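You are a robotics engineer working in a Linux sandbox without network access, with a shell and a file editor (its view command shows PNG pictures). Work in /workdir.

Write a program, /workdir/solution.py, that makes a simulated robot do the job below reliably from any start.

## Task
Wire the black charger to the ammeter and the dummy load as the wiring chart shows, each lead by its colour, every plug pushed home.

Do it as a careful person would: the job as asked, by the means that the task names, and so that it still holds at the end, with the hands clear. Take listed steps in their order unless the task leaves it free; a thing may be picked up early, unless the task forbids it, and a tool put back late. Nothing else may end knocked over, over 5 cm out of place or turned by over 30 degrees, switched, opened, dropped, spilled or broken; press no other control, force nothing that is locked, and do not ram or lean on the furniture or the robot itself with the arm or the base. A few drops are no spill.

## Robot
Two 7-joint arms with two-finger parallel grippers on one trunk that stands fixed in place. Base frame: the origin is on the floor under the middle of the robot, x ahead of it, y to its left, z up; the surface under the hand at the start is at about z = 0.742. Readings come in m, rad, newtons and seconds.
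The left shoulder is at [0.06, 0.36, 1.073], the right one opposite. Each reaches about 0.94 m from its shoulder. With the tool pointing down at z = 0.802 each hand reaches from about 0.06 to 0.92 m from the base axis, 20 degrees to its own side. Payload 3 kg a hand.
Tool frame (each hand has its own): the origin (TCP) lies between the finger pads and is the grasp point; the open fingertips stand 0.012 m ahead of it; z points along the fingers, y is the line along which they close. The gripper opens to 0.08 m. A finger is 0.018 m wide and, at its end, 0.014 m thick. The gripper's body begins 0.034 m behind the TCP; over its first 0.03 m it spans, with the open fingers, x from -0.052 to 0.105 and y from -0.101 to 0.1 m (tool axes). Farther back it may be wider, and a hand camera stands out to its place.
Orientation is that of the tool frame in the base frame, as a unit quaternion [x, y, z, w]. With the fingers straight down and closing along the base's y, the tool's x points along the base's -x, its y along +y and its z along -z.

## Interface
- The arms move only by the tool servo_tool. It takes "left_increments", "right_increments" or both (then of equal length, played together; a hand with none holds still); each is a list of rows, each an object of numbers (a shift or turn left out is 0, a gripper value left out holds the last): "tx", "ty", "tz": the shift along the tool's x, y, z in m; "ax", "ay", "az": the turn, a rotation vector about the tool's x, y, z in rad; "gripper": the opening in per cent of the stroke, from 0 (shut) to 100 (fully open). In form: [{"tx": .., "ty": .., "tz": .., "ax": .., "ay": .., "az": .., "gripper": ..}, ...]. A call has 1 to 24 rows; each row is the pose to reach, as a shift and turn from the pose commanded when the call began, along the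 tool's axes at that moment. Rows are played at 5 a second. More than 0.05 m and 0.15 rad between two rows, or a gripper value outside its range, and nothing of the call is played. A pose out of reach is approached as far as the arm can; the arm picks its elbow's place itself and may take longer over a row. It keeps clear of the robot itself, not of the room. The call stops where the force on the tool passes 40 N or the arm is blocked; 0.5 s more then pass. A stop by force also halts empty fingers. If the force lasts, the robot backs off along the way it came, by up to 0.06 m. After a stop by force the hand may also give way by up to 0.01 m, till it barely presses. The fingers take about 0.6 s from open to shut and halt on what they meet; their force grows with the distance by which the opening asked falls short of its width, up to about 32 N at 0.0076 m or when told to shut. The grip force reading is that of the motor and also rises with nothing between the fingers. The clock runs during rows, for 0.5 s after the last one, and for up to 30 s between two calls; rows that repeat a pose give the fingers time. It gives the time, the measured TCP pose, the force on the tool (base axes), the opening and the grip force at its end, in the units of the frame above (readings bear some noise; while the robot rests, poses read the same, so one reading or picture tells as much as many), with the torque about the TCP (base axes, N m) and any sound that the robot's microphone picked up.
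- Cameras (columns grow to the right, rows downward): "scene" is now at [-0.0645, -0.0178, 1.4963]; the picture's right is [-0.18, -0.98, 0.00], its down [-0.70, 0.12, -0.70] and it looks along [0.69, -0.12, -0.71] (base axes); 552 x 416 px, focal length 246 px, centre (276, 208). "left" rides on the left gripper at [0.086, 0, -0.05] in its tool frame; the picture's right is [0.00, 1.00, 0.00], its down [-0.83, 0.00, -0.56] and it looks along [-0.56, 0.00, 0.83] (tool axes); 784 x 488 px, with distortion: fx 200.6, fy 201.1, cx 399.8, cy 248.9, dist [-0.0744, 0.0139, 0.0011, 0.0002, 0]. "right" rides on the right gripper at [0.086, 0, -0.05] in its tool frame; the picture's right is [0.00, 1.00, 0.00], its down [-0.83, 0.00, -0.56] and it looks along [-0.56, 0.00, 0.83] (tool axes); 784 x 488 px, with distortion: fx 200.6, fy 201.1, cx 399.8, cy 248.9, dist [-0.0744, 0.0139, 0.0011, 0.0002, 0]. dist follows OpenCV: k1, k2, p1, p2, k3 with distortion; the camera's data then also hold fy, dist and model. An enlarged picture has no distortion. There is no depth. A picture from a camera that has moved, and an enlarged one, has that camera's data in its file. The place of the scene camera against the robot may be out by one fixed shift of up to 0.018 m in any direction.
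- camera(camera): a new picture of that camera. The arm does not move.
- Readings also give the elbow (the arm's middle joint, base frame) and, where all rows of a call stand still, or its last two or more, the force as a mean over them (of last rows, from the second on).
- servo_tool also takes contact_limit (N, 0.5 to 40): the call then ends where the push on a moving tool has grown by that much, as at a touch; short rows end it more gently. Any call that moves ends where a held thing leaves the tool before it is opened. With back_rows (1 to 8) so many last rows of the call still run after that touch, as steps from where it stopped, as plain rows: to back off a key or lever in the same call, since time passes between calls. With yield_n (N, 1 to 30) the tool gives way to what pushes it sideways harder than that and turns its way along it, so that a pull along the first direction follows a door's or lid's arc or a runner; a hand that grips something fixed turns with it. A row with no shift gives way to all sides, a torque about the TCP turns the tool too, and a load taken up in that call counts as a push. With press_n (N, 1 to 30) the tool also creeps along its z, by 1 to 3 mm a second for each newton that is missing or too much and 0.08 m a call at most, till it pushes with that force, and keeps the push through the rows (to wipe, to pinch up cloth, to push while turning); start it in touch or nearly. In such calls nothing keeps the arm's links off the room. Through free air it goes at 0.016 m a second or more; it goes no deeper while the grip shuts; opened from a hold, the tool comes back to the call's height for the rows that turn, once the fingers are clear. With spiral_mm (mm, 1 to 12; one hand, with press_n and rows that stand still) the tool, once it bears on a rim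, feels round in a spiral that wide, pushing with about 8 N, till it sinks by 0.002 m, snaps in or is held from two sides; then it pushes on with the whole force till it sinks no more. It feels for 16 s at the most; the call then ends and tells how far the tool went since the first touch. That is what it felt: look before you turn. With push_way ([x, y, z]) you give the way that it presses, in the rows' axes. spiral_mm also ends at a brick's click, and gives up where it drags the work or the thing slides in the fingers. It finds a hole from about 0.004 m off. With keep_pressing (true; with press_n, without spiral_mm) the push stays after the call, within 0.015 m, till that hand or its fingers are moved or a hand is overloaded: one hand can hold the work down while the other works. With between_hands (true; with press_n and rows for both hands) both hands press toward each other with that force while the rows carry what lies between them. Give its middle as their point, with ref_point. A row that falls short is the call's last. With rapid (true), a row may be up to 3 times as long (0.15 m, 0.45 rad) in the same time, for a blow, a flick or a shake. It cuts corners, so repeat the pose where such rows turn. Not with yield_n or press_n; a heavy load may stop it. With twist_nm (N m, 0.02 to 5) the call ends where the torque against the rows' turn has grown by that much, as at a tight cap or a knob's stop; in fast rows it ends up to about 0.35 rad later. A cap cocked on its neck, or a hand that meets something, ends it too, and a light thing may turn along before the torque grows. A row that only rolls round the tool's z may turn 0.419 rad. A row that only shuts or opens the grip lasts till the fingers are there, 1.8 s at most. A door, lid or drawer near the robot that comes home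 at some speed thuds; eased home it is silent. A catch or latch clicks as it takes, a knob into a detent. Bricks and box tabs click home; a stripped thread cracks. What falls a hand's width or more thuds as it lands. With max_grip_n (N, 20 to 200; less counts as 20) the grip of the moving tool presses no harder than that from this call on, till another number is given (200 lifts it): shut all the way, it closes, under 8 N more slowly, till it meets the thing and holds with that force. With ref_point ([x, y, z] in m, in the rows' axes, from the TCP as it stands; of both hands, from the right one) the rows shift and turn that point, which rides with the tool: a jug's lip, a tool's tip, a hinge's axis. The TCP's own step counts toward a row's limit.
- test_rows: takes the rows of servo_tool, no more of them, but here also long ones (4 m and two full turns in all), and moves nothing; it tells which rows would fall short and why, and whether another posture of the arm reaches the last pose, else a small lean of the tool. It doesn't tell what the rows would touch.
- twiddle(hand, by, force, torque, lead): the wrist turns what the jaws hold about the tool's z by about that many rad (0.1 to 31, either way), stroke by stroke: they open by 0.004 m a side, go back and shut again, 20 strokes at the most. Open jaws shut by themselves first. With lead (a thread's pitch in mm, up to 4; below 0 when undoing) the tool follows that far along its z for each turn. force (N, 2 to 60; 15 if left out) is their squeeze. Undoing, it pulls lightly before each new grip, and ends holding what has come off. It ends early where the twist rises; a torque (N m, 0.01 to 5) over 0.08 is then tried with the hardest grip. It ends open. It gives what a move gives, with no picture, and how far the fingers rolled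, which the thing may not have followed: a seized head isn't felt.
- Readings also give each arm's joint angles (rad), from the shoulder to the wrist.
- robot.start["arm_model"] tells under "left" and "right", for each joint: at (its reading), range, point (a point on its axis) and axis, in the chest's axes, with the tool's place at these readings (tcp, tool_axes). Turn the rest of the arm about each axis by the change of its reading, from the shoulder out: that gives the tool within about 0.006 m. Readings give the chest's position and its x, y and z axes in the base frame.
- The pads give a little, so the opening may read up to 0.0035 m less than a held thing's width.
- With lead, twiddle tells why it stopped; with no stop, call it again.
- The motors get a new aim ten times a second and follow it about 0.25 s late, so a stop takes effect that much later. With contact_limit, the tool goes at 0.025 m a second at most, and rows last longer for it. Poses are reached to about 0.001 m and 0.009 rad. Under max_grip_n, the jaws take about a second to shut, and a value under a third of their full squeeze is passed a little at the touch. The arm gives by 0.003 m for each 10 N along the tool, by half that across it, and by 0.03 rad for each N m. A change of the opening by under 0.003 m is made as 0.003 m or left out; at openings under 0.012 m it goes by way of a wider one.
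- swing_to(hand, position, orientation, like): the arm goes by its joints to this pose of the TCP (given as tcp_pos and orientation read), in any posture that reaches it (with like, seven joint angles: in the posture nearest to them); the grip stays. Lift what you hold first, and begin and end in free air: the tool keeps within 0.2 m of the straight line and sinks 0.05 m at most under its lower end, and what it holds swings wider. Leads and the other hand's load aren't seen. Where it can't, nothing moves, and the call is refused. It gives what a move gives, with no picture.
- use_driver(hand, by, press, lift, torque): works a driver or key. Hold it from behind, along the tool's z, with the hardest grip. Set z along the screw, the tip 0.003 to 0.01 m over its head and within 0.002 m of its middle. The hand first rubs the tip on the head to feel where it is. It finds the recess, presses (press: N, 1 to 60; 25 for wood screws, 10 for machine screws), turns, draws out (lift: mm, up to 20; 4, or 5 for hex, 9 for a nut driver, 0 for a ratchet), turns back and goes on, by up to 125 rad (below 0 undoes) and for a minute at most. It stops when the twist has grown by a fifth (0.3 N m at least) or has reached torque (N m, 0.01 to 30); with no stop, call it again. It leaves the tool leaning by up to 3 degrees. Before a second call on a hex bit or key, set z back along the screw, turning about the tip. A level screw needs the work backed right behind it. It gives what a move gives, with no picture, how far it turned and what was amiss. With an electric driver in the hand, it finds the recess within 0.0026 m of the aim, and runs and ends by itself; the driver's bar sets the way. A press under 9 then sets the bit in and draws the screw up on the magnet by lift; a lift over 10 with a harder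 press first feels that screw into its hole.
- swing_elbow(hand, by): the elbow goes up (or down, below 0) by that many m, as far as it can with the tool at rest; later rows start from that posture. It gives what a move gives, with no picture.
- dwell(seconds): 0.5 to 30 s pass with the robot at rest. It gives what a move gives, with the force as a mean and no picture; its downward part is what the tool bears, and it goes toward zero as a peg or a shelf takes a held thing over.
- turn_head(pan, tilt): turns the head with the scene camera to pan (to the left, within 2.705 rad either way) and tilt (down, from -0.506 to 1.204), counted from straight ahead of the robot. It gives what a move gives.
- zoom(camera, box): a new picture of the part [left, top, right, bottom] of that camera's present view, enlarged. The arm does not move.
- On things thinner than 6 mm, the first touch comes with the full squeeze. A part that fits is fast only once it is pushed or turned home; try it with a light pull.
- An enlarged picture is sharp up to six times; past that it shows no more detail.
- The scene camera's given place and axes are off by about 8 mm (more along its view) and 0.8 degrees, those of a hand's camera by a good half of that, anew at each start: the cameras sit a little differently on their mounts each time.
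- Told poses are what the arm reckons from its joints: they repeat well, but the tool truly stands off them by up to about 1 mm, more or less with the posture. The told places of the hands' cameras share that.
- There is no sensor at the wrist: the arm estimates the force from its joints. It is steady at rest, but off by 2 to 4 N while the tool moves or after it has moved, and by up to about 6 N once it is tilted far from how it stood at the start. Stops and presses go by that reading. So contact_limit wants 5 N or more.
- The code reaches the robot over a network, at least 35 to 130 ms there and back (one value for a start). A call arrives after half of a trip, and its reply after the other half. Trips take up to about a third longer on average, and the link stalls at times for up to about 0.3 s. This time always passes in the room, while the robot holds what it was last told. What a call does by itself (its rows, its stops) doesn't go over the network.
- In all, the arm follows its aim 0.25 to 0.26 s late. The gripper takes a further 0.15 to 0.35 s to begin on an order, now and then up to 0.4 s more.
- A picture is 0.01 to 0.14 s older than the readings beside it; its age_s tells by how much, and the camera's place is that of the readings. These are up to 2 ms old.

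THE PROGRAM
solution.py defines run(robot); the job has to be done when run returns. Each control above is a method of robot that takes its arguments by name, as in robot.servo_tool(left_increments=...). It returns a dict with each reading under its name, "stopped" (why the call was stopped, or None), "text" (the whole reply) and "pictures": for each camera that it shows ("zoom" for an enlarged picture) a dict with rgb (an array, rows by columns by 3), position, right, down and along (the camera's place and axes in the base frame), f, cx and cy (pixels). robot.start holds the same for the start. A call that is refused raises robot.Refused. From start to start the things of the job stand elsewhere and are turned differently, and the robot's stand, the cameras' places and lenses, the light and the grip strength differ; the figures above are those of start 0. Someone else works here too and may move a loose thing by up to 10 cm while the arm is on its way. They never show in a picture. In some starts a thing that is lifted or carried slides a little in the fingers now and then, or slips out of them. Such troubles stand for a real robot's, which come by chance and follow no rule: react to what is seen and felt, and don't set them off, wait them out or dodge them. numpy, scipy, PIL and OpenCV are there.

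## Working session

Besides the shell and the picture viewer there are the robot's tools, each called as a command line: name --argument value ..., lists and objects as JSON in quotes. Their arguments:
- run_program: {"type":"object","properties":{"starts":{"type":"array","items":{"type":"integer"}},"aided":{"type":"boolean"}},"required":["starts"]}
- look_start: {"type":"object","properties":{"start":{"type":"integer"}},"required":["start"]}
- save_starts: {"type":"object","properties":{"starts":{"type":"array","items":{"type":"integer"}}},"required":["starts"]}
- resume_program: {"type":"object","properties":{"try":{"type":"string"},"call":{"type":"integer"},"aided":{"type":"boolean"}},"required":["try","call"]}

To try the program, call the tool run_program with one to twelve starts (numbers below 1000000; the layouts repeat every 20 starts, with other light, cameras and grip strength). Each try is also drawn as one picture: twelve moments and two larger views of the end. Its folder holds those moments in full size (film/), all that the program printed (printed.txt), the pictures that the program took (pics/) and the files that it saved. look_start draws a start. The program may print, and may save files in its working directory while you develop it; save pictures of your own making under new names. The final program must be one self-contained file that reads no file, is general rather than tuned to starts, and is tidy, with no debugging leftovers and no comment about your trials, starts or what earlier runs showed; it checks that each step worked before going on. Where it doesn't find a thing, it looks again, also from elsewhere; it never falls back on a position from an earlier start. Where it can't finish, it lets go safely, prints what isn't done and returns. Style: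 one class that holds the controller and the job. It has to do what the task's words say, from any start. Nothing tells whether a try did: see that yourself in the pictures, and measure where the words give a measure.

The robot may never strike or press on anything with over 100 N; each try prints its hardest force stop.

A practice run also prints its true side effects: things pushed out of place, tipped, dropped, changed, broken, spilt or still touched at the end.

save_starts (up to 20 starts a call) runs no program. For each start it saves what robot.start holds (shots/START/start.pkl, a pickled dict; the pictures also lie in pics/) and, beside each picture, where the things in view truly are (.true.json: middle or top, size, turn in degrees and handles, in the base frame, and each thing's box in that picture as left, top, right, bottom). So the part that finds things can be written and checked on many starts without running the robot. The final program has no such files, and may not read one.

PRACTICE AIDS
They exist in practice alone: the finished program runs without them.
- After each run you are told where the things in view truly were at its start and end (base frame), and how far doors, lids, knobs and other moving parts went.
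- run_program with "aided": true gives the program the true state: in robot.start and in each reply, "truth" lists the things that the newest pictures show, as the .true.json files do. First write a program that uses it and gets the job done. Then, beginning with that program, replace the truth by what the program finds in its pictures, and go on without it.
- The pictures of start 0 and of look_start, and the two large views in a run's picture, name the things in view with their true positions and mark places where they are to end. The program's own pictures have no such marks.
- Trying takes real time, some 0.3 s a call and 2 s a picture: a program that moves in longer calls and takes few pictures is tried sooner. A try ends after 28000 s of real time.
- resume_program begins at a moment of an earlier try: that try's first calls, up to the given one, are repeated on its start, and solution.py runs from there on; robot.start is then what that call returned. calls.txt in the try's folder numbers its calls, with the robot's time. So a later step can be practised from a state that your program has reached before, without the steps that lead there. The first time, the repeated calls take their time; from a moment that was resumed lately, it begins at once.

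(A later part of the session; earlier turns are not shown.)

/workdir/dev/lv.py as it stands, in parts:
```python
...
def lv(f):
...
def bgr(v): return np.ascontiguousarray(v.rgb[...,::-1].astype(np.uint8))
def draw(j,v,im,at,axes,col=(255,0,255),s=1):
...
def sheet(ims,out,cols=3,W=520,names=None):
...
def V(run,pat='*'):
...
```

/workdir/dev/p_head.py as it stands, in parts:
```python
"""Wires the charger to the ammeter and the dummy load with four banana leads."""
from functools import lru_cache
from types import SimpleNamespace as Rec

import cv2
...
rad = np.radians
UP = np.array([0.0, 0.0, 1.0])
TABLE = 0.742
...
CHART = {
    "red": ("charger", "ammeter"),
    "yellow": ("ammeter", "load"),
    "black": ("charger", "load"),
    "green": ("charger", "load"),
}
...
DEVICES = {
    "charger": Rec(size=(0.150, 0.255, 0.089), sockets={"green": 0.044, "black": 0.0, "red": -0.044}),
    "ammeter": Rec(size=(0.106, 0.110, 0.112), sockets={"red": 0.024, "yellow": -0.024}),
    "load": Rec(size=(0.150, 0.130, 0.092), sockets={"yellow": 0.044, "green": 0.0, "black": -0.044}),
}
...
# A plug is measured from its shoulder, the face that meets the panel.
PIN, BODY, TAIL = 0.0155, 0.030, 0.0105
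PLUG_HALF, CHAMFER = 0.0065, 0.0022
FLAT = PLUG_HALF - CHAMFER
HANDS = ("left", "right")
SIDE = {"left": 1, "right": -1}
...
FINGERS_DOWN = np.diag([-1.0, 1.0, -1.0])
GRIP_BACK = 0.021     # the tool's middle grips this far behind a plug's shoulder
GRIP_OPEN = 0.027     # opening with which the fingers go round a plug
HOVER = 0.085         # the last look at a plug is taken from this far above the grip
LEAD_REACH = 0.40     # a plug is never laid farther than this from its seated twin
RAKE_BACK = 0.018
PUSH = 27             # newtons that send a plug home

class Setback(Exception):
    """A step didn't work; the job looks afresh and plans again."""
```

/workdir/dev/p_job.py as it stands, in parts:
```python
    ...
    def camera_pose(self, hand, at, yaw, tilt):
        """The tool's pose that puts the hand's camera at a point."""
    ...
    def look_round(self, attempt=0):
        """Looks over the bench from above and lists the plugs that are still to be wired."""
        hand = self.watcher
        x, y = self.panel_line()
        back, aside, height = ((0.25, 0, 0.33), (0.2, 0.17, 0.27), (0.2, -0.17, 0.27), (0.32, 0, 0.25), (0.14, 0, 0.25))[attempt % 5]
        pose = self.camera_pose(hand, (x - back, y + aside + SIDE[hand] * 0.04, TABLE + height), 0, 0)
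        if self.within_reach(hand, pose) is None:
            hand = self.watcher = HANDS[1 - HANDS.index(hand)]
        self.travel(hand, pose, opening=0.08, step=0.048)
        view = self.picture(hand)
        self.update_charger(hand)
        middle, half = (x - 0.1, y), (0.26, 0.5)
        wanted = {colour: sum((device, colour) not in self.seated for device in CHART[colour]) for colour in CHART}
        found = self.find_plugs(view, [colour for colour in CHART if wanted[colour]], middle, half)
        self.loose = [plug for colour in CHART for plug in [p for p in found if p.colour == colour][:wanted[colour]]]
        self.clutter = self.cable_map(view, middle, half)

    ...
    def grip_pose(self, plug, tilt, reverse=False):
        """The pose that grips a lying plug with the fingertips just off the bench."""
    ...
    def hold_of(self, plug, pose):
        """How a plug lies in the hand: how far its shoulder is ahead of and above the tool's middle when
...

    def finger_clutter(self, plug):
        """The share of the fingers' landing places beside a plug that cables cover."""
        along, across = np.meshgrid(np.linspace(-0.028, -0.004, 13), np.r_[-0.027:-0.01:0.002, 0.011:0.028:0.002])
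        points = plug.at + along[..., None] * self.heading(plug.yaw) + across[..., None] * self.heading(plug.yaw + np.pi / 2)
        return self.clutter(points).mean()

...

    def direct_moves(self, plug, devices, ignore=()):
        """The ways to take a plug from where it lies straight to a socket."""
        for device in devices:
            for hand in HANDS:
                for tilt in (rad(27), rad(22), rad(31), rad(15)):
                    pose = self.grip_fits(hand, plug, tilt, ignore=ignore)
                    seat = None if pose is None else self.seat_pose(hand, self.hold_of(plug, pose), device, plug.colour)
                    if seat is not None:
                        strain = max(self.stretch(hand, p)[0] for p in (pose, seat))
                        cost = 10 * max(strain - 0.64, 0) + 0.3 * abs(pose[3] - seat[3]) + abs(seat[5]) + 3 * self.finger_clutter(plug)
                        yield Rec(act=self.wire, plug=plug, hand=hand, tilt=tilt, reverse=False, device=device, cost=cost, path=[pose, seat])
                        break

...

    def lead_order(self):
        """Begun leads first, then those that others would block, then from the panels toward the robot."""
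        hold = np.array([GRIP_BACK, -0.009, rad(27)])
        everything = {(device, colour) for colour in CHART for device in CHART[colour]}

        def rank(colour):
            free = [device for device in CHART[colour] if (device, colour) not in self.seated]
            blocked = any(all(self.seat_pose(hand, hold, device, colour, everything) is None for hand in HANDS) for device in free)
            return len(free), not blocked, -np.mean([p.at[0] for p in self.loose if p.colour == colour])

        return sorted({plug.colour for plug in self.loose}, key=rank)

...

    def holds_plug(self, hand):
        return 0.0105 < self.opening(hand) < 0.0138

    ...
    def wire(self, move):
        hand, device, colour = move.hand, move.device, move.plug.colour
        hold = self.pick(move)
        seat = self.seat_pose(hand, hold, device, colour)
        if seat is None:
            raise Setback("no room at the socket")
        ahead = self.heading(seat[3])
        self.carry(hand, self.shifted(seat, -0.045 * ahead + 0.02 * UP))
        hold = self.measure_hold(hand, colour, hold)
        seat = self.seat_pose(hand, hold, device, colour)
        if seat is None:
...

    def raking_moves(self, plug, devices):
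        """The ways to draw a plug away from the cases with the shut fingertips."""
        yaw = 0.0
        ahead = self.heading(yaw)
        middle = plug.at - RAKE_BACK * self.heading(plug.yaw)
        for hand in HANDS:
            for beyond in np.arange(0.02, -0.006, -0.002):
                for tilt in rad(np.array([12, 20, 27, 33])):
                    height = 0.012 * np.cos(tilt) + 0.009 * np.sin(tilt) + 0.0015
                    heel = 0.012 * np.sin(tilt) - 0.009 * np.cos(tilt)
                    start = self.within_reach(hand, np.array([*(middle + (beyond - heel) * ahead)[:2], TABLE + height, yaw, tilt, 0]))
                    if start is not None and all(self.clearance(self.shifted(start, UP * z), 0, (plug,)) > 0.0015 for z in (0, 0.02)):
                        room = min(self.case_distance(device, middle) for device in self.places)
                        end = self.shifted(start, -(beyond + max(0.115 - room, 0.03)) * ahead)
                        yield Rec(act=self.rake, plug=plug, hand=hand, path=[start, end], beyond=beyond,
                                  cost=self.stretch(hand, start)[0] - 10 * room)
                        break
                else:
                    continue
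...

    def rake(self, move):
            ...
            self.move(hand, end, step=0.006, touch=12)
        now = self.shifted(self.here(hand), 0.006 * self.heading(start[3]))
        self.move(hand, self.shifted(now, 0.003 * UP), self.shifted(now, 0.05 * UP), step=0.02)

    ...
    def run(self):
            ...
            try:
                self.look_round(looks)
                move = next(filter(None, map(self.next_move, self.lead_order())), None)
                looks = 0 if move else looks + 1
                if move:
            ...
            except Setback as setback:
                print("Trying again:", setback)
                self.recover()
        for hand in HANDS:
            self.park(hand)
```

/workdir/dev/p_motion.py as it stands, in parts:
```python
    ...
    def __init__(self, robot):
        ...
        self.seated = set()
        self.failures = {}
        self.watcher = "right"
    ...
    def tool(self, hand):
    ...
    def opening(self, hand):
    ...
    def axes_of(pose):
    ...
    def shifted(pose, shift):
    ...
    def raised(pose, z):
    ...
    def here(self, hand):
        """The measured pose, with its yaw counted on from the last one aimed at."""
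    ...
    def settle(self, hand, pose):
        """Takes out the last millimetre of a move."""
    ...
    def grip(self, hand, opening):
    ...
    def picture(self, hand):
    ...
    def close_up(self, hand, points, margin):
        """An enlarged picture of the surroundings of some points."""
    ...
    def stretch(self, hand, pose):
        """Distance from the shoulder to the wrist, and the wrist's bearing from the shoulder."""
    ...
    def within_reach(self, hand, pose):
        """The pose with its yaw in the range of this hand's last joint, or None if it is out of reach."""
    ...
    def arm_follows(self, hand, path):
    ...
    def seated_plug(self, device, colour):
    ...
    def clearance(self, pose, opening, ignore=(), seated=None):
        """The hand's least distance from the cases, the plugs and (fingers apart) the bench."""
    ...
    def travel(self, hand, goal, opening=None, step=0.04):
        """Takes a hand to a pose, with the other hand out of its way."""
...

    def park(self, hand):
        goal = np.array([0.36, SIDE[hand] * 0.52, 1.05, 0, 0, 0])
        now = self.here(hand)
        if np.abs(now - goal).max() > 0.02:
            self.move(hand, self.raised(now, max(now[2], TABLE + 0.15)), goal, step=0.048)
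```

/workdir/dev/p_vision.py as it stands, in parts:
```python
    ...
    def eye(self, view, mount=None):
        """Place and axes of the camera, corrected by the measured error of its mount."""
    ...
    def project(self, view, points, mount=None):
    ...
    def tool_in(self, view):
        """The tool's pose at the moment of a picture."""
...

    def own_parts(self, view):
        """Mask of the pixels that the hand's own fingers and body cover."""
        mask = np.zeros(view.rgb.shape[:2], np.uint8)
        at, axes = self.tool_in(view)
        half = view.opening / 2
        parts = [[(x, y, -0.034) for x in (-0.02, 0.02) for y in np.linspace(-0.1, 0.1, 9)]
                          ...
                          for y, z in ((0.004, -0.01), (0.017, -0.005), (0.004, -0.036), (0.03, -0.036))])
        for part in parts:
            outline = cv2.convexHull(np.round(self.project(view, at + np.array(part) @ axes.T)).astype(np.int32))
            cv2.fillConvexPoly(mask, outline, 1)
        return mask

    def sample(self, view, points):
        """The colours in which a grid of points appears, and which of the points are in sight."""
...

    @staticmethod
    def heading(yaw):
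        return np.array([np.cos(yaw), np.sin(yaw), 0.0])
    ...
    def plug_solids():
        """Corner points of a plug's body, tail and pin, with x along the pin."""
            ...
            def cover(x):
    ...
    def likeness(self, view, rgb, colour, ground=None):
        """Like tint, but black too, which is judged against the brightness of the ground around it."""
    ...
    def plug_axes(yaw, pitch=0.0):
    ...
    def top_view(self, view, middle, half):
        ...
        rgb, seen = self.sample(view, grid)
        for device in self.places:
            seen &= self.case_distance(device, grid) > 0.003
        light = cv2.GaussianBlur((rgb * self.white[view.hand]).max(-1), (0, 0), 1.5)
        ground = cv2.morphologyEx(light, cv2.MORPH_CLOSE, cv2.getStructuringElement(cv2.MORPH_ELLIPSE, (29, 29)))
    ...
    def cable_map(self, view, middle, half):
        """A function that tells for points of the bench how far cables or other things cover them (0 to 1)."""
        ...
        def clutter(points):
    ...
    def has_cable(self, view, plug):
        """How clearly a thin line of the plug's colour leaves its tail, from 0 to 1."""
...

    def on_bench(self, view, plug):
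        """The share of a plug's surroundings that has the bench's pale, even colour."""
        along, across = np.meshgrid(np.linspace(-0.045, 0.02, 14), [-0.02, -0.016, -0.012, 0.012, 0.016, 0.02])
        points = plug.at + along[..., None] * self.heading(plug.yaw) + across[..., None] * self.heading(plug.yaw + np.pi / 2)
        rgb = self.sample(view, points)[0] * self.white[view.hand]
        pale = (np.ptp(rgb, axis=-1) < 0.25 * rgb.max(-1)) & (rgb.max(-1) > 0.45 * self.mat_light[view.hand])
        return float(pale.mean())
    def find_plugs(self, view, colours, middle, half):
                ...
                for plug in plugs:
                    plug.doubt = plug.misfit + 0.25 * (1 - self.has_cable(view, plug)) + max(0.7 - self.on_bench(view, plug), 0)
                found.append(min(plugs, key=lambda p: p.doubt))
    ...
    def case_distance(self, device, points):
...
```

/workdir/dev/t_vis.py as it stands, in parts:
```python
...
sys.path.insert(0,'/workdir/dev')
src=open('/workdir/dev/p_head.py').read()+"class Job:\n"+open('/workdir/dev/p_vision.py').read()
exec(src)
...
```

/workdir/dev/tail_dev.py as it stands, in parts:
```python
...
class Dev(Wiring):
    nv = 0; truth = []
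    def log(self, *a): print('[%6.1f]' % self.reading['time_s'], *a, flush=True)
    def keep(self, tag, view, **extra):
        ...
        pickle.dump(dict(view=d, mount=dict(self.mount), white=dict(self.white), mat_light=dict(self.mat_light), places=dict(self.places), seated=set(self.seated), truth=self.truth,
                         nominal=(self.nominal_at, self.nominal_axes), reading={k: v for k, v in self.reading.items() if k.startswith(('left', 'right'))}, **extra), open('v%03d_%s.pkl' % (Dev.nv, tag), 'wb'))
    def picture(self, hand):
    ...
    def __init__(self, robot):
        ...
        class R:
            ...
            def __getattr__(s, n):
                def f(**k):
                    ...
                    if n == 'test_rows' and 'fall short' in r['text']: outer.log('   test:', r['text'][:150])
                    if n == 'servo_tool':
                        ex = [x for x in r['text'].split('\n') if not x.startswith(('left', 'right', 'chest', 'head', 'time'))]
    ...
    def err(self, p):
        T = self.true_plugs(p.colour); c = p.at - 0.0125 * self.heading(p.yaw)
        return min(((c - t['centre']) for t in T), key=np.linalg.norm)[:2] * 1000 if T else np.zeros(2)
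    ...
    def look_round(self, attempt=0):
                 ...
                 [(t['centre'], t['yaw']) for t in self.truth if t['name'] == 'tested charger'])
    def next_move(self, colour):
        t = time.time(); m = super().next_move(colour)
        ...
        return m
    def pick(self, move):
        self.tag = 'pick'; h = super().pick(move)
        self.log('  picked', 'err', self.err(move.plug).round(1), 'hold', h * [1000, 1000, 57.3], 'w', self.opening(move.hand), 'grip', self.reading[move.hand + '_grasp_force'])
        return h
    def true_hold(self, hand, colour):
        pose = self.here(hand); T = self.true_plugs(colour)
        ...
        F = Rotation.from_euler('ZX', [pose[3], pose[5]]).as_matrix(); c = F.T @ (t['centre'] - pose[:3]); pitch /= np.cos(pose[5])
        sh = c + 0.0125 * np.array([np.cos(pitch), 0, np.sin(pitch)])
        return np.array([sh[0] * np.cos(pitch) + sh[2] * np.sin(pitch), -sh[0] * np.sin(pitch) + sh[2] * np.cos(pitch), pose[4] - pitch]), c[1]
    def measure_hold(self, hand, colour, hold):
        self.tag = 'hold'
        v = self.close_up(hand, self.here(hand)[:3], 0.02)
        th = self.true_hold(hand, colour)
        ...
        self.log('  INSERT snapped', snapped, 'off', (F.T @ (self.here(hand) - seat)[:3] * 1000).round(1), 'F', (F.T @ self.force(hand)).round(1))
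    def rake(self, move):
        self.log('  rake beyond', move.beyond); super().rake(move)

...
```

View /workdir/pics/s.png

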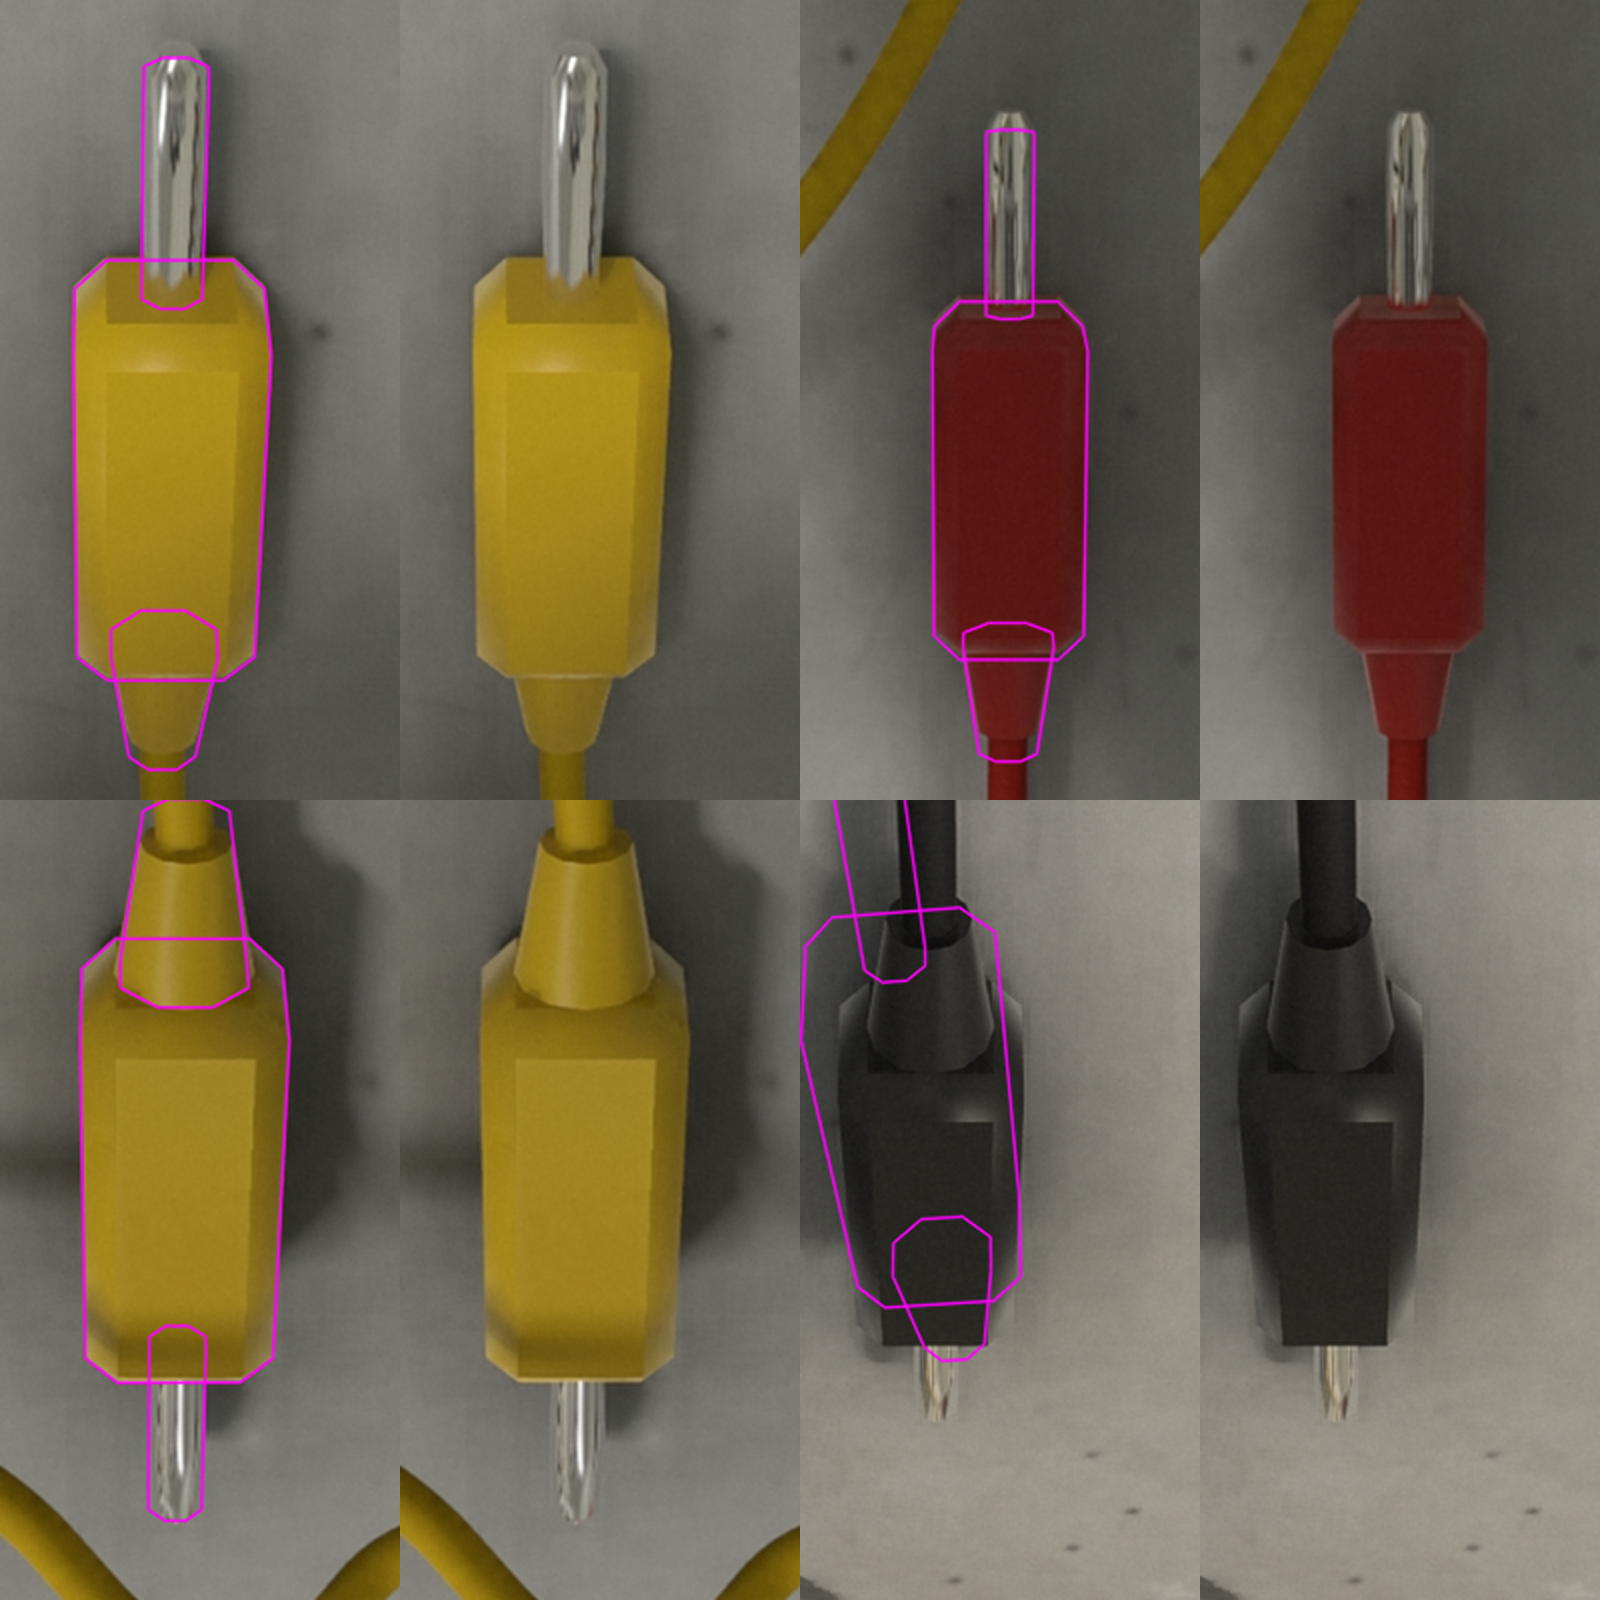

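```bash
cd /workdir && python3 - <<'E'
def sub(path, old, new, count=1):
    s=open(path).read(); assert old in s, (path, old[:60]); open(path,'w').write(s.replace(old,new,count))
def swap(path, first, nxt, new):
    s=open(path).read(); a=s.index(first); b=s.index(nxt,a+1) if nxt else len(s); open(path,'w').write(s[:a]+new+s[b:])
H,M,Vv,J='dev/p_head.py','dev/p_motion.py','dev/p_vision.py','dev/p_job.py'
sub(H,"0.0155, 0.030, 0.0105","0.016, 0.030, 0.009"); sub(H,"0.0065, 0.0022","0.0065, 0.0024")
sub(H,"GRIP_BACK = 0.021 ","GRIP_BACK = 0.022 ")
sub(H,"HOVER = 0.085         # the last look at a plug is taken from this far above the grip\n","")
sub(H,"RAKE_BACK = 0.018\n","RAKE_BACK = 0.025     # shut fingers shove a plug at this distance behind its shoulder\n")
sub(M,"self.failures = {}","self.failures = []")
swap(M,"    def park(",None,'''    def park(self, hand):
        """Takes a hand to its own side and unwinds the arm there."""
        goal = np.array([0.36, SIDE[hand] * 0.52, 1.05, 0, 0, 0])
        now = self.here(hand)
        if np.abs(now - goal).max() > 0.02:
            self.move(hand, self.raised(now, max(now[2], TABLE + 0.15)), goal, step=0.048)
        if self.wound_up(hand):
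            self.reading = self.robot.swing_to(hand=hand, position=goal[:3].tolist(), orientation=[0, 1, 0, 0], like=EASY_POSTURE)

    def wound_up(self, hand):
        joints = np.abs(self.reading[hand + "_joint angles"])
        return max(joints[0] / 1.9, joints[2] / 1.5, joints[4] / 1.2) > 1

''')
sub(H,"GRIP_BACK =","EASY_POSTURE = [0.0, -0.6, 0.0, 2.6, 0.0, 1.1, 0.0]\nGRIP_BACK =")

# vision
sub(Vv,'''    def own_parts(self, view):''','''    def standing_things(self, view):
        """Mask of the pixels that the cases and the seated plugs cover."""
        solids = []
        for device, place in self.places.items():
            width, depth, height = DEVICES[device].size
            corners = np.stack(np.meshgrid([0, depth], np.linspace(-width / 2, width / 2, 4), [0, height]), -1).reshape(-1, 3)
            solids.append(np.append(place[:2], TABLE) + corners @ self.plug_axes(place[3]).T)
        for plug in (self.seated_plug(*key) for key in self.seated):
            solids.append(plug.at + (np.vstack(self.plug_solids()[:2]) * [1, 1.2, 1.2]) @ self.plug_axes(plug.yaw).T)
        return self.silhouettes(view, solids)

    def silhouettes(self, view, solids):
        mask = np.zeros(view.rgb.shape[:2], np.uint8)
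        for solid in solids:
            cv2.fillConvexPoly(mask, cv2.convexHull(np.round(self.project(view, solid)).astype(np.int32)), 1)
        return mask

    def own_parts(self, view):''')
sub(Vv,'''        mask = np.zeros(view.rgb.shape[:2], np.uint8)
        at, axes = self.tool_in(view)
''','''        at, axes = self.tool_in(view)
''')
sub(Vv,'''        for part in parts:
            outline = cv2.convexHull(np.round(self.project(view, at + np.array(part) @ axes.T)).astype(np.int32))
            cv2.fillConvexPoly(mask, outline, 1)
        return mask
''','''        return self.silhouettes(view, [at + np.array(part) @ axes.T for part in parts])
''')
sub(Vv,'''        for device in self.places:
            seen &= self.case_distance(device, grid) > 0.003
''','''        seen &= cv2.remap(self.standing_things(view), self.project(view, grid).astype(np.float32), None, cv2.INTER_NEAREST) == 0
''')
sub(Vv,"plug.doubt = plug.misfit + 0.25 * (1 - self.has_cable(view, plug)) + max(0.7 - self.on_bench(view, plug), 0)",
"""plug.doubt = (plug.misfit + 0.15 * (1 - self.has_cable(view, plug)) + 0.15 * (1 - self.has_ends(view, plug))
                                  + max(0.7 - self.on_bench(view, plug), 0))""")
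sub(Vv,'''    def on_bench(''','''    def has_ends(self, view, plug):
        """How much more of the plug's colour shows at its tail than at its pin, from -1 to 1."""
        beyond, across = np.meshgrid(np.linspace(0.003, 0.008, 6), [-0.002, 0, 0.002])
        spots = np.vstack([beyond + 0.002, -BODY - beyond])[..., None] * [1, 0, 0] + np.vstack([across] * 2)[..., None] * [0, 1, 0]
        rgb = self.sample(view, plug.at + spots @ self.plug_axes(plug.yaw).T)[0]
        shown = self.likeness(view, rgb, plug.colour, self.ground_light(view, plug))
        return float(shown[3:].mean() - shown[:3].mean())

    def surroundings(self, view, plug):
        along, across = np.meshgrid(np.linspace(-0.045, 0.02, 14), [-0.02, -0.016, -0.012, 0.012, 0.016, 0.02])
        points = plug.at + along[..., None] * self.heading(plug.yaw) + across[..., None] * self.heading(plug.yaw + np.pi / 2)
        return self.sample(view, points)[0] * self.white[view.hand]

    def ground_light(self, view, plug):
        return np.percentile(self.surroundings(view, plug).max(-1), 65)

    def on_bench(''')
sub(Vv,'''        along, across = np.meshgrid(np.linspace(-0.045, 0.02, 14), [-0.02, -0.016, -0.012, 0.012, 0.016, 0.02])
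        points = plug.at + along[..., None] * self.heading(plug.yaw) + across[..., None] * self.heading(plug.yaw + np.pi / 2)
        rgb = self.sample(view, points)[0] * self.white[view.hand]
        pale''','''        rgb = self.surroundings(view, plug)
        pale''')
sub(Vv,'''    @staticmethod
    def wrap(''','''    def outline_edges(self, view, at, axes):
        """The edges that make up a plug's outline in a picture, as pairs of points in the plug's frame."""
        edges = []
        for solid, shortest in zip(self.plug_solids(), (0.002, 0.005, 0.005)):
            hull = solid[cv2.convexHull(self.project(view, at + solid @ axes.T).astype(np.float32), returnPoints=False)[:, 0]]
            for a, b in zip(hull, np.roll(hull, -1, 0)):
                length = np.linalg.norm(b - a)
                cuts = np.linspace(a, b, int(length / 0.007) + 2)
                edges += list(zip(cuts, cuts[1:])) if length > shortest else []
        return np.array(edges)

    def fit_edges(self, view, at, axes, edges, spread, tries=16000):
        """Shifts and turns a plug, within a spread along and about its own axes, till the given edges lie on
        steps of colour in a sharp picture. Gives its place, its axes and the mean strength of the steps."""
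        middle = np.array([-BODY / 2, 0, 0])
        points = np.linspace(edges[:, 0], edges[:, 1], 6, axis=1) - middle
        pixels = self.project(view, at + (points + middle) @ axes.T)
        line = pixels[:, -1] - pixels[:, 0]
        weights = np.linalg.norm(line, axis=1) + 1e-6
        normals = np.repeat(line[:, ::-1] * [1, -1] / weights[:, None], 4, axis=0)
        scale = view.focal[0] / ((at + axes @ middle - self.eye(view)[0]) @ self.eye(view)[1][:, 2])
        points = points[:, 1:-1].reshape(-1, 3)
        best = np.zeros((1, 6))
        for count, stray, gap in ((tries, 1, 0.0005), (4000, 0.15, 0.0004), (3000, 0.08, 0.0003), (2000, 0.04, 0.0002), (1500, 0.02, 0.00015)):
            moves = best[self.random.integers(len(best), size=count)] + stray * self.random.uniform(-1, 1, (count, 6)) * spread
            turns = axes @ Rotation.from_rotvec(moves[:, 3:]).as_matrix()
            places = at + (middle + moves[:, :3]) @ axes.T
            pixels = self.project(view, places[:, None] + points @ turns.transpose(0, 2, 1))
            reach = max(gap * scale, 1.2)
            image = cv2.GaussianBlur(np.sqrt(view.rgb), (0, 0), 0.6 * reach)
            one, other = (cv2.remap(image, (pixels + side * reach * normals).astype(np.float32), None, cv2.INTER_LINEAR,
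                                    borderMode=cv2.BORDER_REPLICATE) for side in (-1, 1))
            steps = np.linalg.norm((one - other).reshape(count, -1, 4, 3).mean(2), axis=-1)
            scores = np.sqrt(steps) @ weights / weights.sum()
            order = np.argsort(-scores)
            best = moves[order[:count // 100]]
        return places[order[0]] - turns[order[0]] @ middle, turns[order[0]], float(scores[order[0]])

    def body_shows(self, view, plug):
        """The share of a plug's top that has its colour in a picture."""
        grid = np.stack(np.meshgrid(np.linspace(-0.026, -0.004, 12), np.linspace(-0.004, 0.004, 5), 0.005), -1)[:, :, 0]
        rgb = self.sample(view, plug.at + grid @ self.plug_axes(plug.yaw).T)[0]
        return float(self.likeness(view, rgb, plug.colour, self.ground_light(view, plug)).mean())

    def refine_plug(self, view, plug):
        """A lying plug's exact place in a close picture, or None if it isn't about where it was seen."""
        found = []
        for at, yaw in ((plug.at, plug.yaw), (plug.at - BODY * self.heading(plug.yaw), plug.yaw + np.pi)):
            axes = self.plug_axes(yaw)
            at, axes, score = self.fit_edges(view, at, axes, self.outline_edges(view, at, axes), [0.008, 0.007, 0, 0, 0, 0.25])
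            fit = Rec(colour=plug.colour, at=at, yaw=np.arctan2(axes[1, 0], axes[0, 0]))
            fit.score = score * (1 + 0.3 * self.has_ends(view, fit))
            if self.body_shows(view, fit) > 0.6:
                found.append(fit)
        return max(found, key=lambda fit: fit.score, default=None)

    @staticmethod
    def wrap(''')

# job
swap(J,"    def next_move(","    def lead_order(",'''    def setbacks_at(self, plug):
        return sum(colour == plug.colour and np.linalg.norm(at - plug.at) < 0.02 for colour, at in self.failures)

    def best_move(self, colour):
        """Straight to a socket if that can be done, else by way of a better spot, else a shove."""
        devices = [device for device in CHART[colour] if (device, colour) not in self.seated]
        for kind, patience in ((self.direct_moves, 2), (self.staging_moves, 3), (self.raking_moves, 6)):
            plugs = [plug for plug in self.loose if plug.colour == colour and self.setbacks_at(plug) < patience]
            moves = [move for plug in plugs for move in kind(plug, devices)]
            for move in sorted(moves, key=lambda m: m.cost + 0.3 * self.setbacks_at(m.plug) - 4 * m.plug.at[0]):
                self.park(HANDS[1 - HANDS.index(move.hand)])
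                path = [self.shifted(pose, UP * z) for pose in move.path for z in (0.07, 0, 0.07)]
                if self.arm_follows(move.hand, path[:-1]):
                    return move
        return None

''')
swap(J,"    def pick(","    def holds_plug(",'''    def look_down_on(self, hand, point, yaw, margin, opening):
        """A close picture of a point from above."""
        pose = self.camera_pose(hand, point + 0.17 * UP, yaw, rad(15))
        for _ in range(12):
            if self.within_reach(hand, pose) is not None and self.clearance(pose, opening) > 0.015:
                self.travel(hand, self.within_reach(hand, pose), opening=opening)
                return self.close_up(hand, point, margin)
            pose = self.shifted(pose, [-0.015, SIDE[hand] * 0.008, 0.003])
        raise Setback("there is no view from above")

    def landing(self, plug, pose):
        """How far along a plug the fingers come down so as to miss the cables; from there they slide to the grip."""
        def cost(offset):
            path = [self.shifted(pose, s * self.heading(plug.yaw)) for s in np.linspace(0, offset, 4)]
            if min(self.clearance(p, GRIP_OPEN, (plug,)) for p in path) < 0.002:
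                return np.inf
            chance = 0.03 * self.setbacks_at(plug) * self.random.random()
            return self.finger_clutter(path[-1]) + (0.6 if offset < 0 else 1.2) * abs(offset) + chance

        return min(np.arange(-8, 8) * 0.005, key=cost)

    def pick(self, move):
        """Looks at the plug once more from close by, grips it and tells how it lies in the hand."""
        hand, plug = move.hand, move.plug
        self.watcher = hand
        middle = plug.at - BODY / 2 * self.heading(plug.yaw)
        view = self.look_down_on(hand, middle, move.path[0][3], 0.055, GRIP_OPEN)
        seen = self.refine_plug(view, plug)
        if seen is None or abs(self.wrap(seen.yaw - plug.yaw)) > 0.5:
            raise Setback(f"the {plug.colour} plug doesn't lie as it was seen")
        plug.at, plug.yaw = seen.at, seen.yaw
        pose = self.grip_fits(hand, plug, move.tilt, move.reverse, room=0.0015)
        if pose is None:
            raise Setback(f"there is no room to grip the {plug.colour} plug")
        self.clutter = self.cable_map(view, middle, (0.075, 0.075))
        offset = self.landing(plug, pose)
        down = self.shifted(pose, offset * self.heading(plug.yaw))
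        self.travel(hand, self.shifted(down, UP * 0.045))
        self.move(hand, self.shifted(down, UP * 0.018), step=0.02)
        self.settle(hand, self.shifted(down, UP * 0.018))
        if self.move(hand, down, step=0.004, touch=7):
            if self.here(hand)[2] > pose[2] + 0.0055:
                raise Setback(f"something is in the way of the fingers at the {plug.colour} plug")
            pose = self.raised(pose, max(pose[2], self.here(hand)[2] + 0.0005))
        if np.abs(self.here(hand) - pose)[:3].max() > 0.001:
            self.move(hand, pose, step=0.005, touch=10)
        self.grip(hand, 0)
        if not self.holds_plug(hand):
            raise Setback(f"the fingers shut to {self.opening(hand)} m, which isn't a plug")
        self.loose = [other for other in self.loose if other is not plug]
        hold = self.hold_of(plug, self.here(hand))
        if offset:
            self.back_out(hand, plug)
        return hold

    def back_out(self, hand, plug):
        """Draws a gripped plug backward, so that a cable lying across it slides off over the pin."""
        lifted = self.shifted(self.here(hand), 0.008 * UP)
        path = [self.shifted(lifted, s * (0.3 * UP - self.heading(plug.yaw))) for s in (0.015, 0.03, 0.045)]
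        if all(self.clearance(pose, 0.013) > 0.003 and self.within_reach(hand, pose) is not None for pose in path):
            self.move(hand, lifted, path[-1], step=0.012)

''')
swap(J,"    def finger_clutter(","    def direct_moves(",'''    def finger_clutter(self, pose):
        """The share of the open fingers' landing places that cables cover."""
        along, across = np.meshgrid(np.linspace(-0.012, 0.012, 13), np.r_[-0.028:-0.011:0.002, 0.012:0.029:0.002])
        points = pose[:3] + along[..., None] * self.heading(pose[3]) + across[..., None] * self.heading(pose[3] + np.pi / 2)
        return self.clutter(points).mean()

    def grip_fits(self, hand, plug, tilt, reverse=False, ignore=(), room=0.004):
        """The grip pose if the arm reaches it and the hand has room on its way down, else None."""
        pose = self.within_reach(hand, self.grip_pose(plug, tilt, reverse))
        if pose is None or any(self.clearance(self.shifted(pose, UP * z), GRIP_OPEN, (plug, *ignore)) < room for z in (0, 0.02, 0.04)):
            return None
        return pose

''')
s=open(J).read().replace("3 * self.finger_clutter(plug)","3 * self.finger_clutter(pose)"); open(J,'w').write(s)
sub(J,'''        self.travel(hand, pose, opening=0.08, step=0.048)
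''','''        if self.wound_up(hand):
            self.park(hand)
        self.travel(hand, pose, opening=0.08, step=0.048)
''')
swap(J,"    def raking_moves(","    def rake(",'''    def raking_moves(self, plug, devices):
        """The ways to shove a plug into the open with the shut fingertips."""
        middle = plug.at - RAKE_BACK * self.heading(plug.yaw)
        room, nearest = min((self.case_distance(device, middle), device) for device in self.places)
        yaw = self.places[nearest][3]
        away = self.heading(yaw) * (-1 if room < 0.19 else 1)
        for hand in HANDS:
            for beyond, tilt in product(np.arange(0.02, -0.006, -0.002), rad(np.array([12, 20, 27, 33]))):
                height = 0.012 * np.cos(tilt) + 0.009 * np.sin(tilt) + 0.0015
                heel = 0.012 * np.sin(tilt) - 0.009 * np.cos(tilt) * (1 if room < 0.19 else -1)
                at = middle - beyond * away - heel * self.heading(yaw)
                start = self.within_reach(hand, np.array([at[0], at[1], TABLE + height, yaw, tilt, 0]))
                if start is not None and all(self.clearance(self.shifted(start, UP * z), 0, (plug,)) > 0.0015 for z in (0, 0.02)):
                    end = self.shifted(start, (beyond + max(0.11 - room, 0.025)) * away)
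                    yield Rec(act=self.rake, plug=plug, hand=hand, path=[start, end], cost=self.stretch(hand, start)[0] - 10 * beyond)
                    break

''')
sub(J,"now = self.shifted(self.here(hand), 0.006 * self.heading(start[3]))","now = self.shifted(self.here(hand), 0.006 * (start - end)[:3] / np.linalg.norm((start - end)[:3]))")
sub(H,"from functools import lru_cache\n","from functools import lru_cache\nfrom itertools import product\n")
sub(J,"map(self.next_move,","map(self.best_move,")
sub(J,'''            try:
                self.look_round(looks)
''','''            move = None
            try:
                self.look_round(looks)
''')
sub(J,'''                print("Trying again:", setback)
''','''                print("Trying again:", setback)
                if move:
                    self.failures.append((move.plug.colour, move.plug.at))
''')
sub(J,"-0.045 * ahead + 0.02 * UP","-0.04 * ahead + 0.01 * UP")
T='dev/tail_dev.py'
s=open(T).read().replace("next_move","best_move").replace("self.log('  rake beyond', move.beyond); ","")
s=s.replace("v = self.close_up(hand, self.here(hand)[:3], 0.02)","self.extra = dict(hold=hold, colour=colour); at, ax = self.tool(hand); F = ax @ self.axes_of(np.array([0, 0, 0, 0, hold[2], 0])).T\n        v = self.close_up(hand, at + F @ [hold[0] - 0.028, 0, hold[1] - 0.002], 0.012)")
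s=s.replace("if k.startswith(('left', 'right'))}, **extra)","if k.startswith(('left', 'right'))}, **extra, **self.extra)").replace("nv = 0; truth = []","nv = 0; truth = []; extra = {}")
s=s.replace("self.tag = 'pick'; h =","self.tag = 'pick'; self.extra = dict(plug=dict(move.plug.__dict__)); h =")
s=s.replace("    def true_hold(","    def landing(self, plug, pose):\n        o = super().landing(plug, pose); self.log('  landing %.3f clutter %.2f' % (o, self.finger_clutter(pose))); return o\n    def true_hold(")
s=s.replace("p.at - 0.0125 *","p.at - 0.0115 *").replace("c + 0.0125 *","c + 0.0115 *")
s=s.replace("if n == 'servo_tool':","if n == 'swing_to': outer.log('   swing', r[k['hand'] + '_joint angles'])\n                    if n == 'servo_tool':")
open(T,'w').write(s)
E
dev/build.sh; cd dev; python3 t_dev.py | grep -v '^00' | cut -c1-600; cat > t1.py <<'E'
from lv import *
ims=[]
for n,c in ((15,'yellow'),(21,'yellow'),(27,'yellow'),(28,'yellow'),(32,'yellow'),(35,'red'),(38,'yellow'),(45,'red'),(49,'red'),(53,'black'),(56,'black'),(89,'black')):
    j,v,d=lv(V('009_start1','%03d_*'%n)[0]); im=bgr(v)
    pose=j.here(v.hand); yaw=pose[3]
    p=Rec(colour=c,at=d['points']+0.012*j.heading(yaw)+[0.003,-0.003,0],yaw=yaw+0.1)
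    t=time.time(); q=j.refine_plug(v,p); print(n,q,q and (j.has_ends(v,q),j.body_shows(v,q)),round(time.time()-t,1))
    if q: draw(j,v,im,q.at,j.plug_axes(q.yaw))
    ims+= [im[30:430,230:530]]
sheet(ims,'/workdir/pics/s.png',6,260)
E
python3 t1.py
```

```text
built dev
charger [0.6944 0.094  0.784  0.135 ] ammeter [ 0.7019 -0.0793  0.784   0.0154] load [ 0.7037 -0.2549  0.784   0.0083] 
[('r', [0.482, -0.159], 79, 0.08, 1.0, 1.0, 0.1), ('y', [0.571, -0.089], -83, 0.08, 1.0, 1.0, 0.11), ('r', [0.528, -0.167], 79, 0.1, 1.0, 1.0, 0.12), ('g', [0.449, -0.022], -71, 0.1, 1.0, 1.0, 0.13), ('y', [0.617, -0.083], -83, 0.08, 0.87, 1.0, 0.14), ('g', [0.492, -0.007], -70, 0.14, 1.0, 1.0, 0.18), ('b', [0.585, -0.201], 61, 0.19, 1.0, 1.0, 0.2), ('b', [0.625, -0.226], 58, 0.2, 1.0, 1.0, 0.21)] 1.6004712581634521
charger [0.5963 0.2469 0.784  0.0669] ammeter [0.6524 0.0846 0.784  0.0033] load [ 0.6521 -0.0888  0.784   0.0017] 
[('r', [0.393, 0.042], 87, 0.07, 1.0, 1.0, 0.08), ('r', [0.439, 0.039], 86, 0.08, 1.0, 1.0, 0.1), ('y', [0.537, 0.11], -128, 0.07, 0.91, 1.0, 0.11), ('y', [0.501, 0.139], -129, 0.1, 0.98, 1.0, 0.12), ('b', [0.505, -0.086], 114, 0.17, 1.0, 1.0, 0.19), ('g', [0.499, 0.246], -82, 0.17, 1.0, 1.0, 0.21), ('g', [0.544, 0.253], -82, 0.18, 0.98, 1.0, 0.23), ('b', [0.547, -0.067], 114, 0.23, 1.0, 1.0, 0.27)] 1.4998197555541992
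charger [0.7096 0.1869 0.784  0.1594] ammeter [0.6551 0.0229 0.784  0.0155] load [ 0.6561 -0.15    0.784   0.0021] 
[('r', [0.412, -0.049], 82, 0.07, 1.0, 1.0, 0.08), ('r', [0.457, -0.055], 82, 0.08, 1.0, 1.0, 0.1), ('y', [0.575, 0.081], -118, 0.06, 0.93, 1.0, 0.11), ('g', [0.408, 0.008], -75, 0.09, 1.0, 1.0, 0.12), ('y', [0.615, 0.059], -118, 0.07, 0.85, 1.0, 0.12), ('g', [0.452, 0.02], -75, 0.12, 1.0, 1.0, 0.15), ('b', [0.588, -0.024], 102, 0.2, 1.0, 1.0, 0.22), ('b', [0.632, -0.015], 103, 0.23, 1.0, 1.0, 0.27)] 1.8611423969268799
charger [0.6628 0.2019 0.784  0.223 ] ammeter [ 0.7042  0.0271  0.784  -0.0028] load [ 0.7035 -0.1486  0.784  -0.0036] 
[('r', [0.497, -0.129], 113, 0.09, 1.0, 1.0, 0.13), ('r', [0.539, -0.11], 113, 0.11, 1.0, 1.0, 0.16), ('g', [0.482, 0.088], -125, 0.13, 0.99, 1.0, 0.18), ('y', [0.63, 0.057], -96, 0.09, 0.53, 1.0, 0.22), ('g', [0.52, 0.061], -124, 0.16, 0.97, 1.0, 0.23), ('y', [0.677, 0.051], -95, 0.12, 0.42, 0.89, 0.26), ('b', [0.593, -0.108], 126, 0.25, 1.0, 1.0, 0.32), ('b', [0.631, -0.082], 125, 0.28, 1.0, 1.0, 0.34)] 1.393279790878296
15 namespace(colour='yellow', at=array([ 0.5728, -0.0838,  0.7485]), yaw=np.float64(-1.4593690063445452), score=1.5207045786891902) (0.6158801317214966, 0.9999035000801086) 1.0
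21 namespace(colour='yellow', at=array([ 0.5641, -0.0722,  0.7485]), yaw=np.float64(-2.158888133221783), score=1.6701250512044976) (1.0, 1.0) 0.7
27 namespace(colour='yellow', at=array([ 0.5636, -0.0733,  0.7485]), yaw=np.float64(-2.3209550063170856), score=1.7808146984071498) (1.0, 1.0) 0.7
28 namespace(colour='yellow', at=array([ 0.563 , -0.0741,  0.7485]), yaw=np.float64(-2.320661061231307), score=1.6357939829274861) (0.983633279800415, 1.0) 0.8
32 namespace(colour='yellow', at=array([ 0.4774, -0.057 ,  0.7485]), yaw=np.float64(2.518175370939706), score=1.707321102722043) (0.9947327375411987, 1.0) 0.6
35 namespace(colour='red', at=array([ 0.5288, -0.1613,  0.7485]), yaw=np.float64(1.3867241896464888), score=1.9008487008746544) (1.0, 1.0) 0.7
38 namespace(colour='yellow', at=array([ 0.4609, -0.0975,  0.7485]), yaw=np.float64(1.370344877325442), score=1.021115001325243) (0.4978363513946533, 0.9451044201850891) 0.7
45 namespace(colour='red', at=array([ 0.6258, -0.0447,  0.7485]), yaw=np.float64(0.9331529803876218), score=1.546703183350239) (0.8217468857765198, 0.9945736527442932) 0.7
49 namespace(colour='red', at=array([ 0.4861, -0.1526,  0.7485]), yaw=np.float64(1.1776295757259874), score=1.4816456835629985) (0.6666666269302368, 0.9998819828033447) 0.7
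53 namespace(colour='black', at=array([ 0.627 , -0.2214,  0.7485]), yaw=np.float64(1.027682045145653), score=1.4764096533252282) (0.6666666269302368, 0.9621973037719727) 0.8
56 namespace(colour='black', at=array([ 0.6268, -0.2216,  0.7485]), yaw=np.float64(1.026943124190387), score=1.4905134147911383) (0.6651952266693115, 0.9600946307182312) 0.7
89 namespace(colour='black', at=array([ 0.6002, -0.1454,  0.7485]), yaw=np.float64(0.6059880227296606), score=1.157342642810255) (0.7353947162628174, 0.9630370736122131) 0.7
```

View /workdir/pics/s.png

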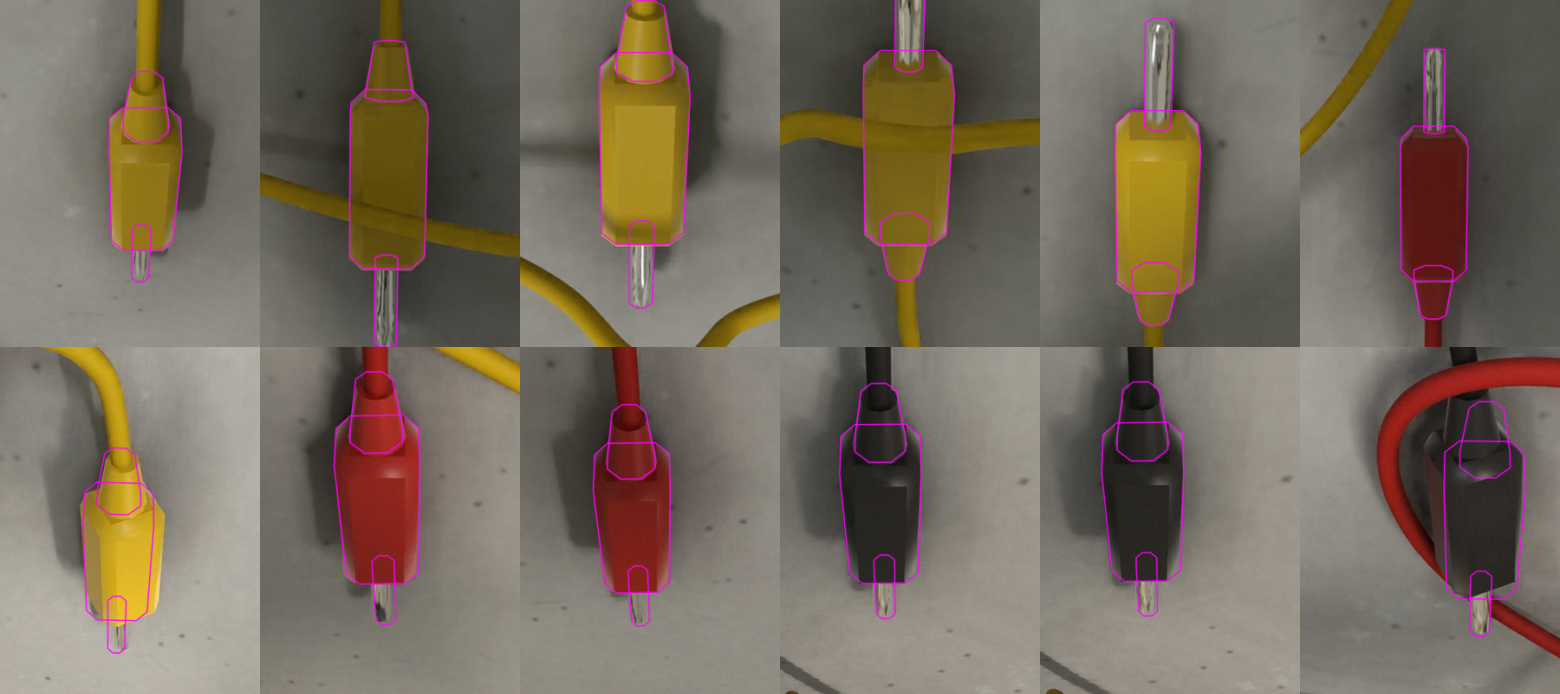

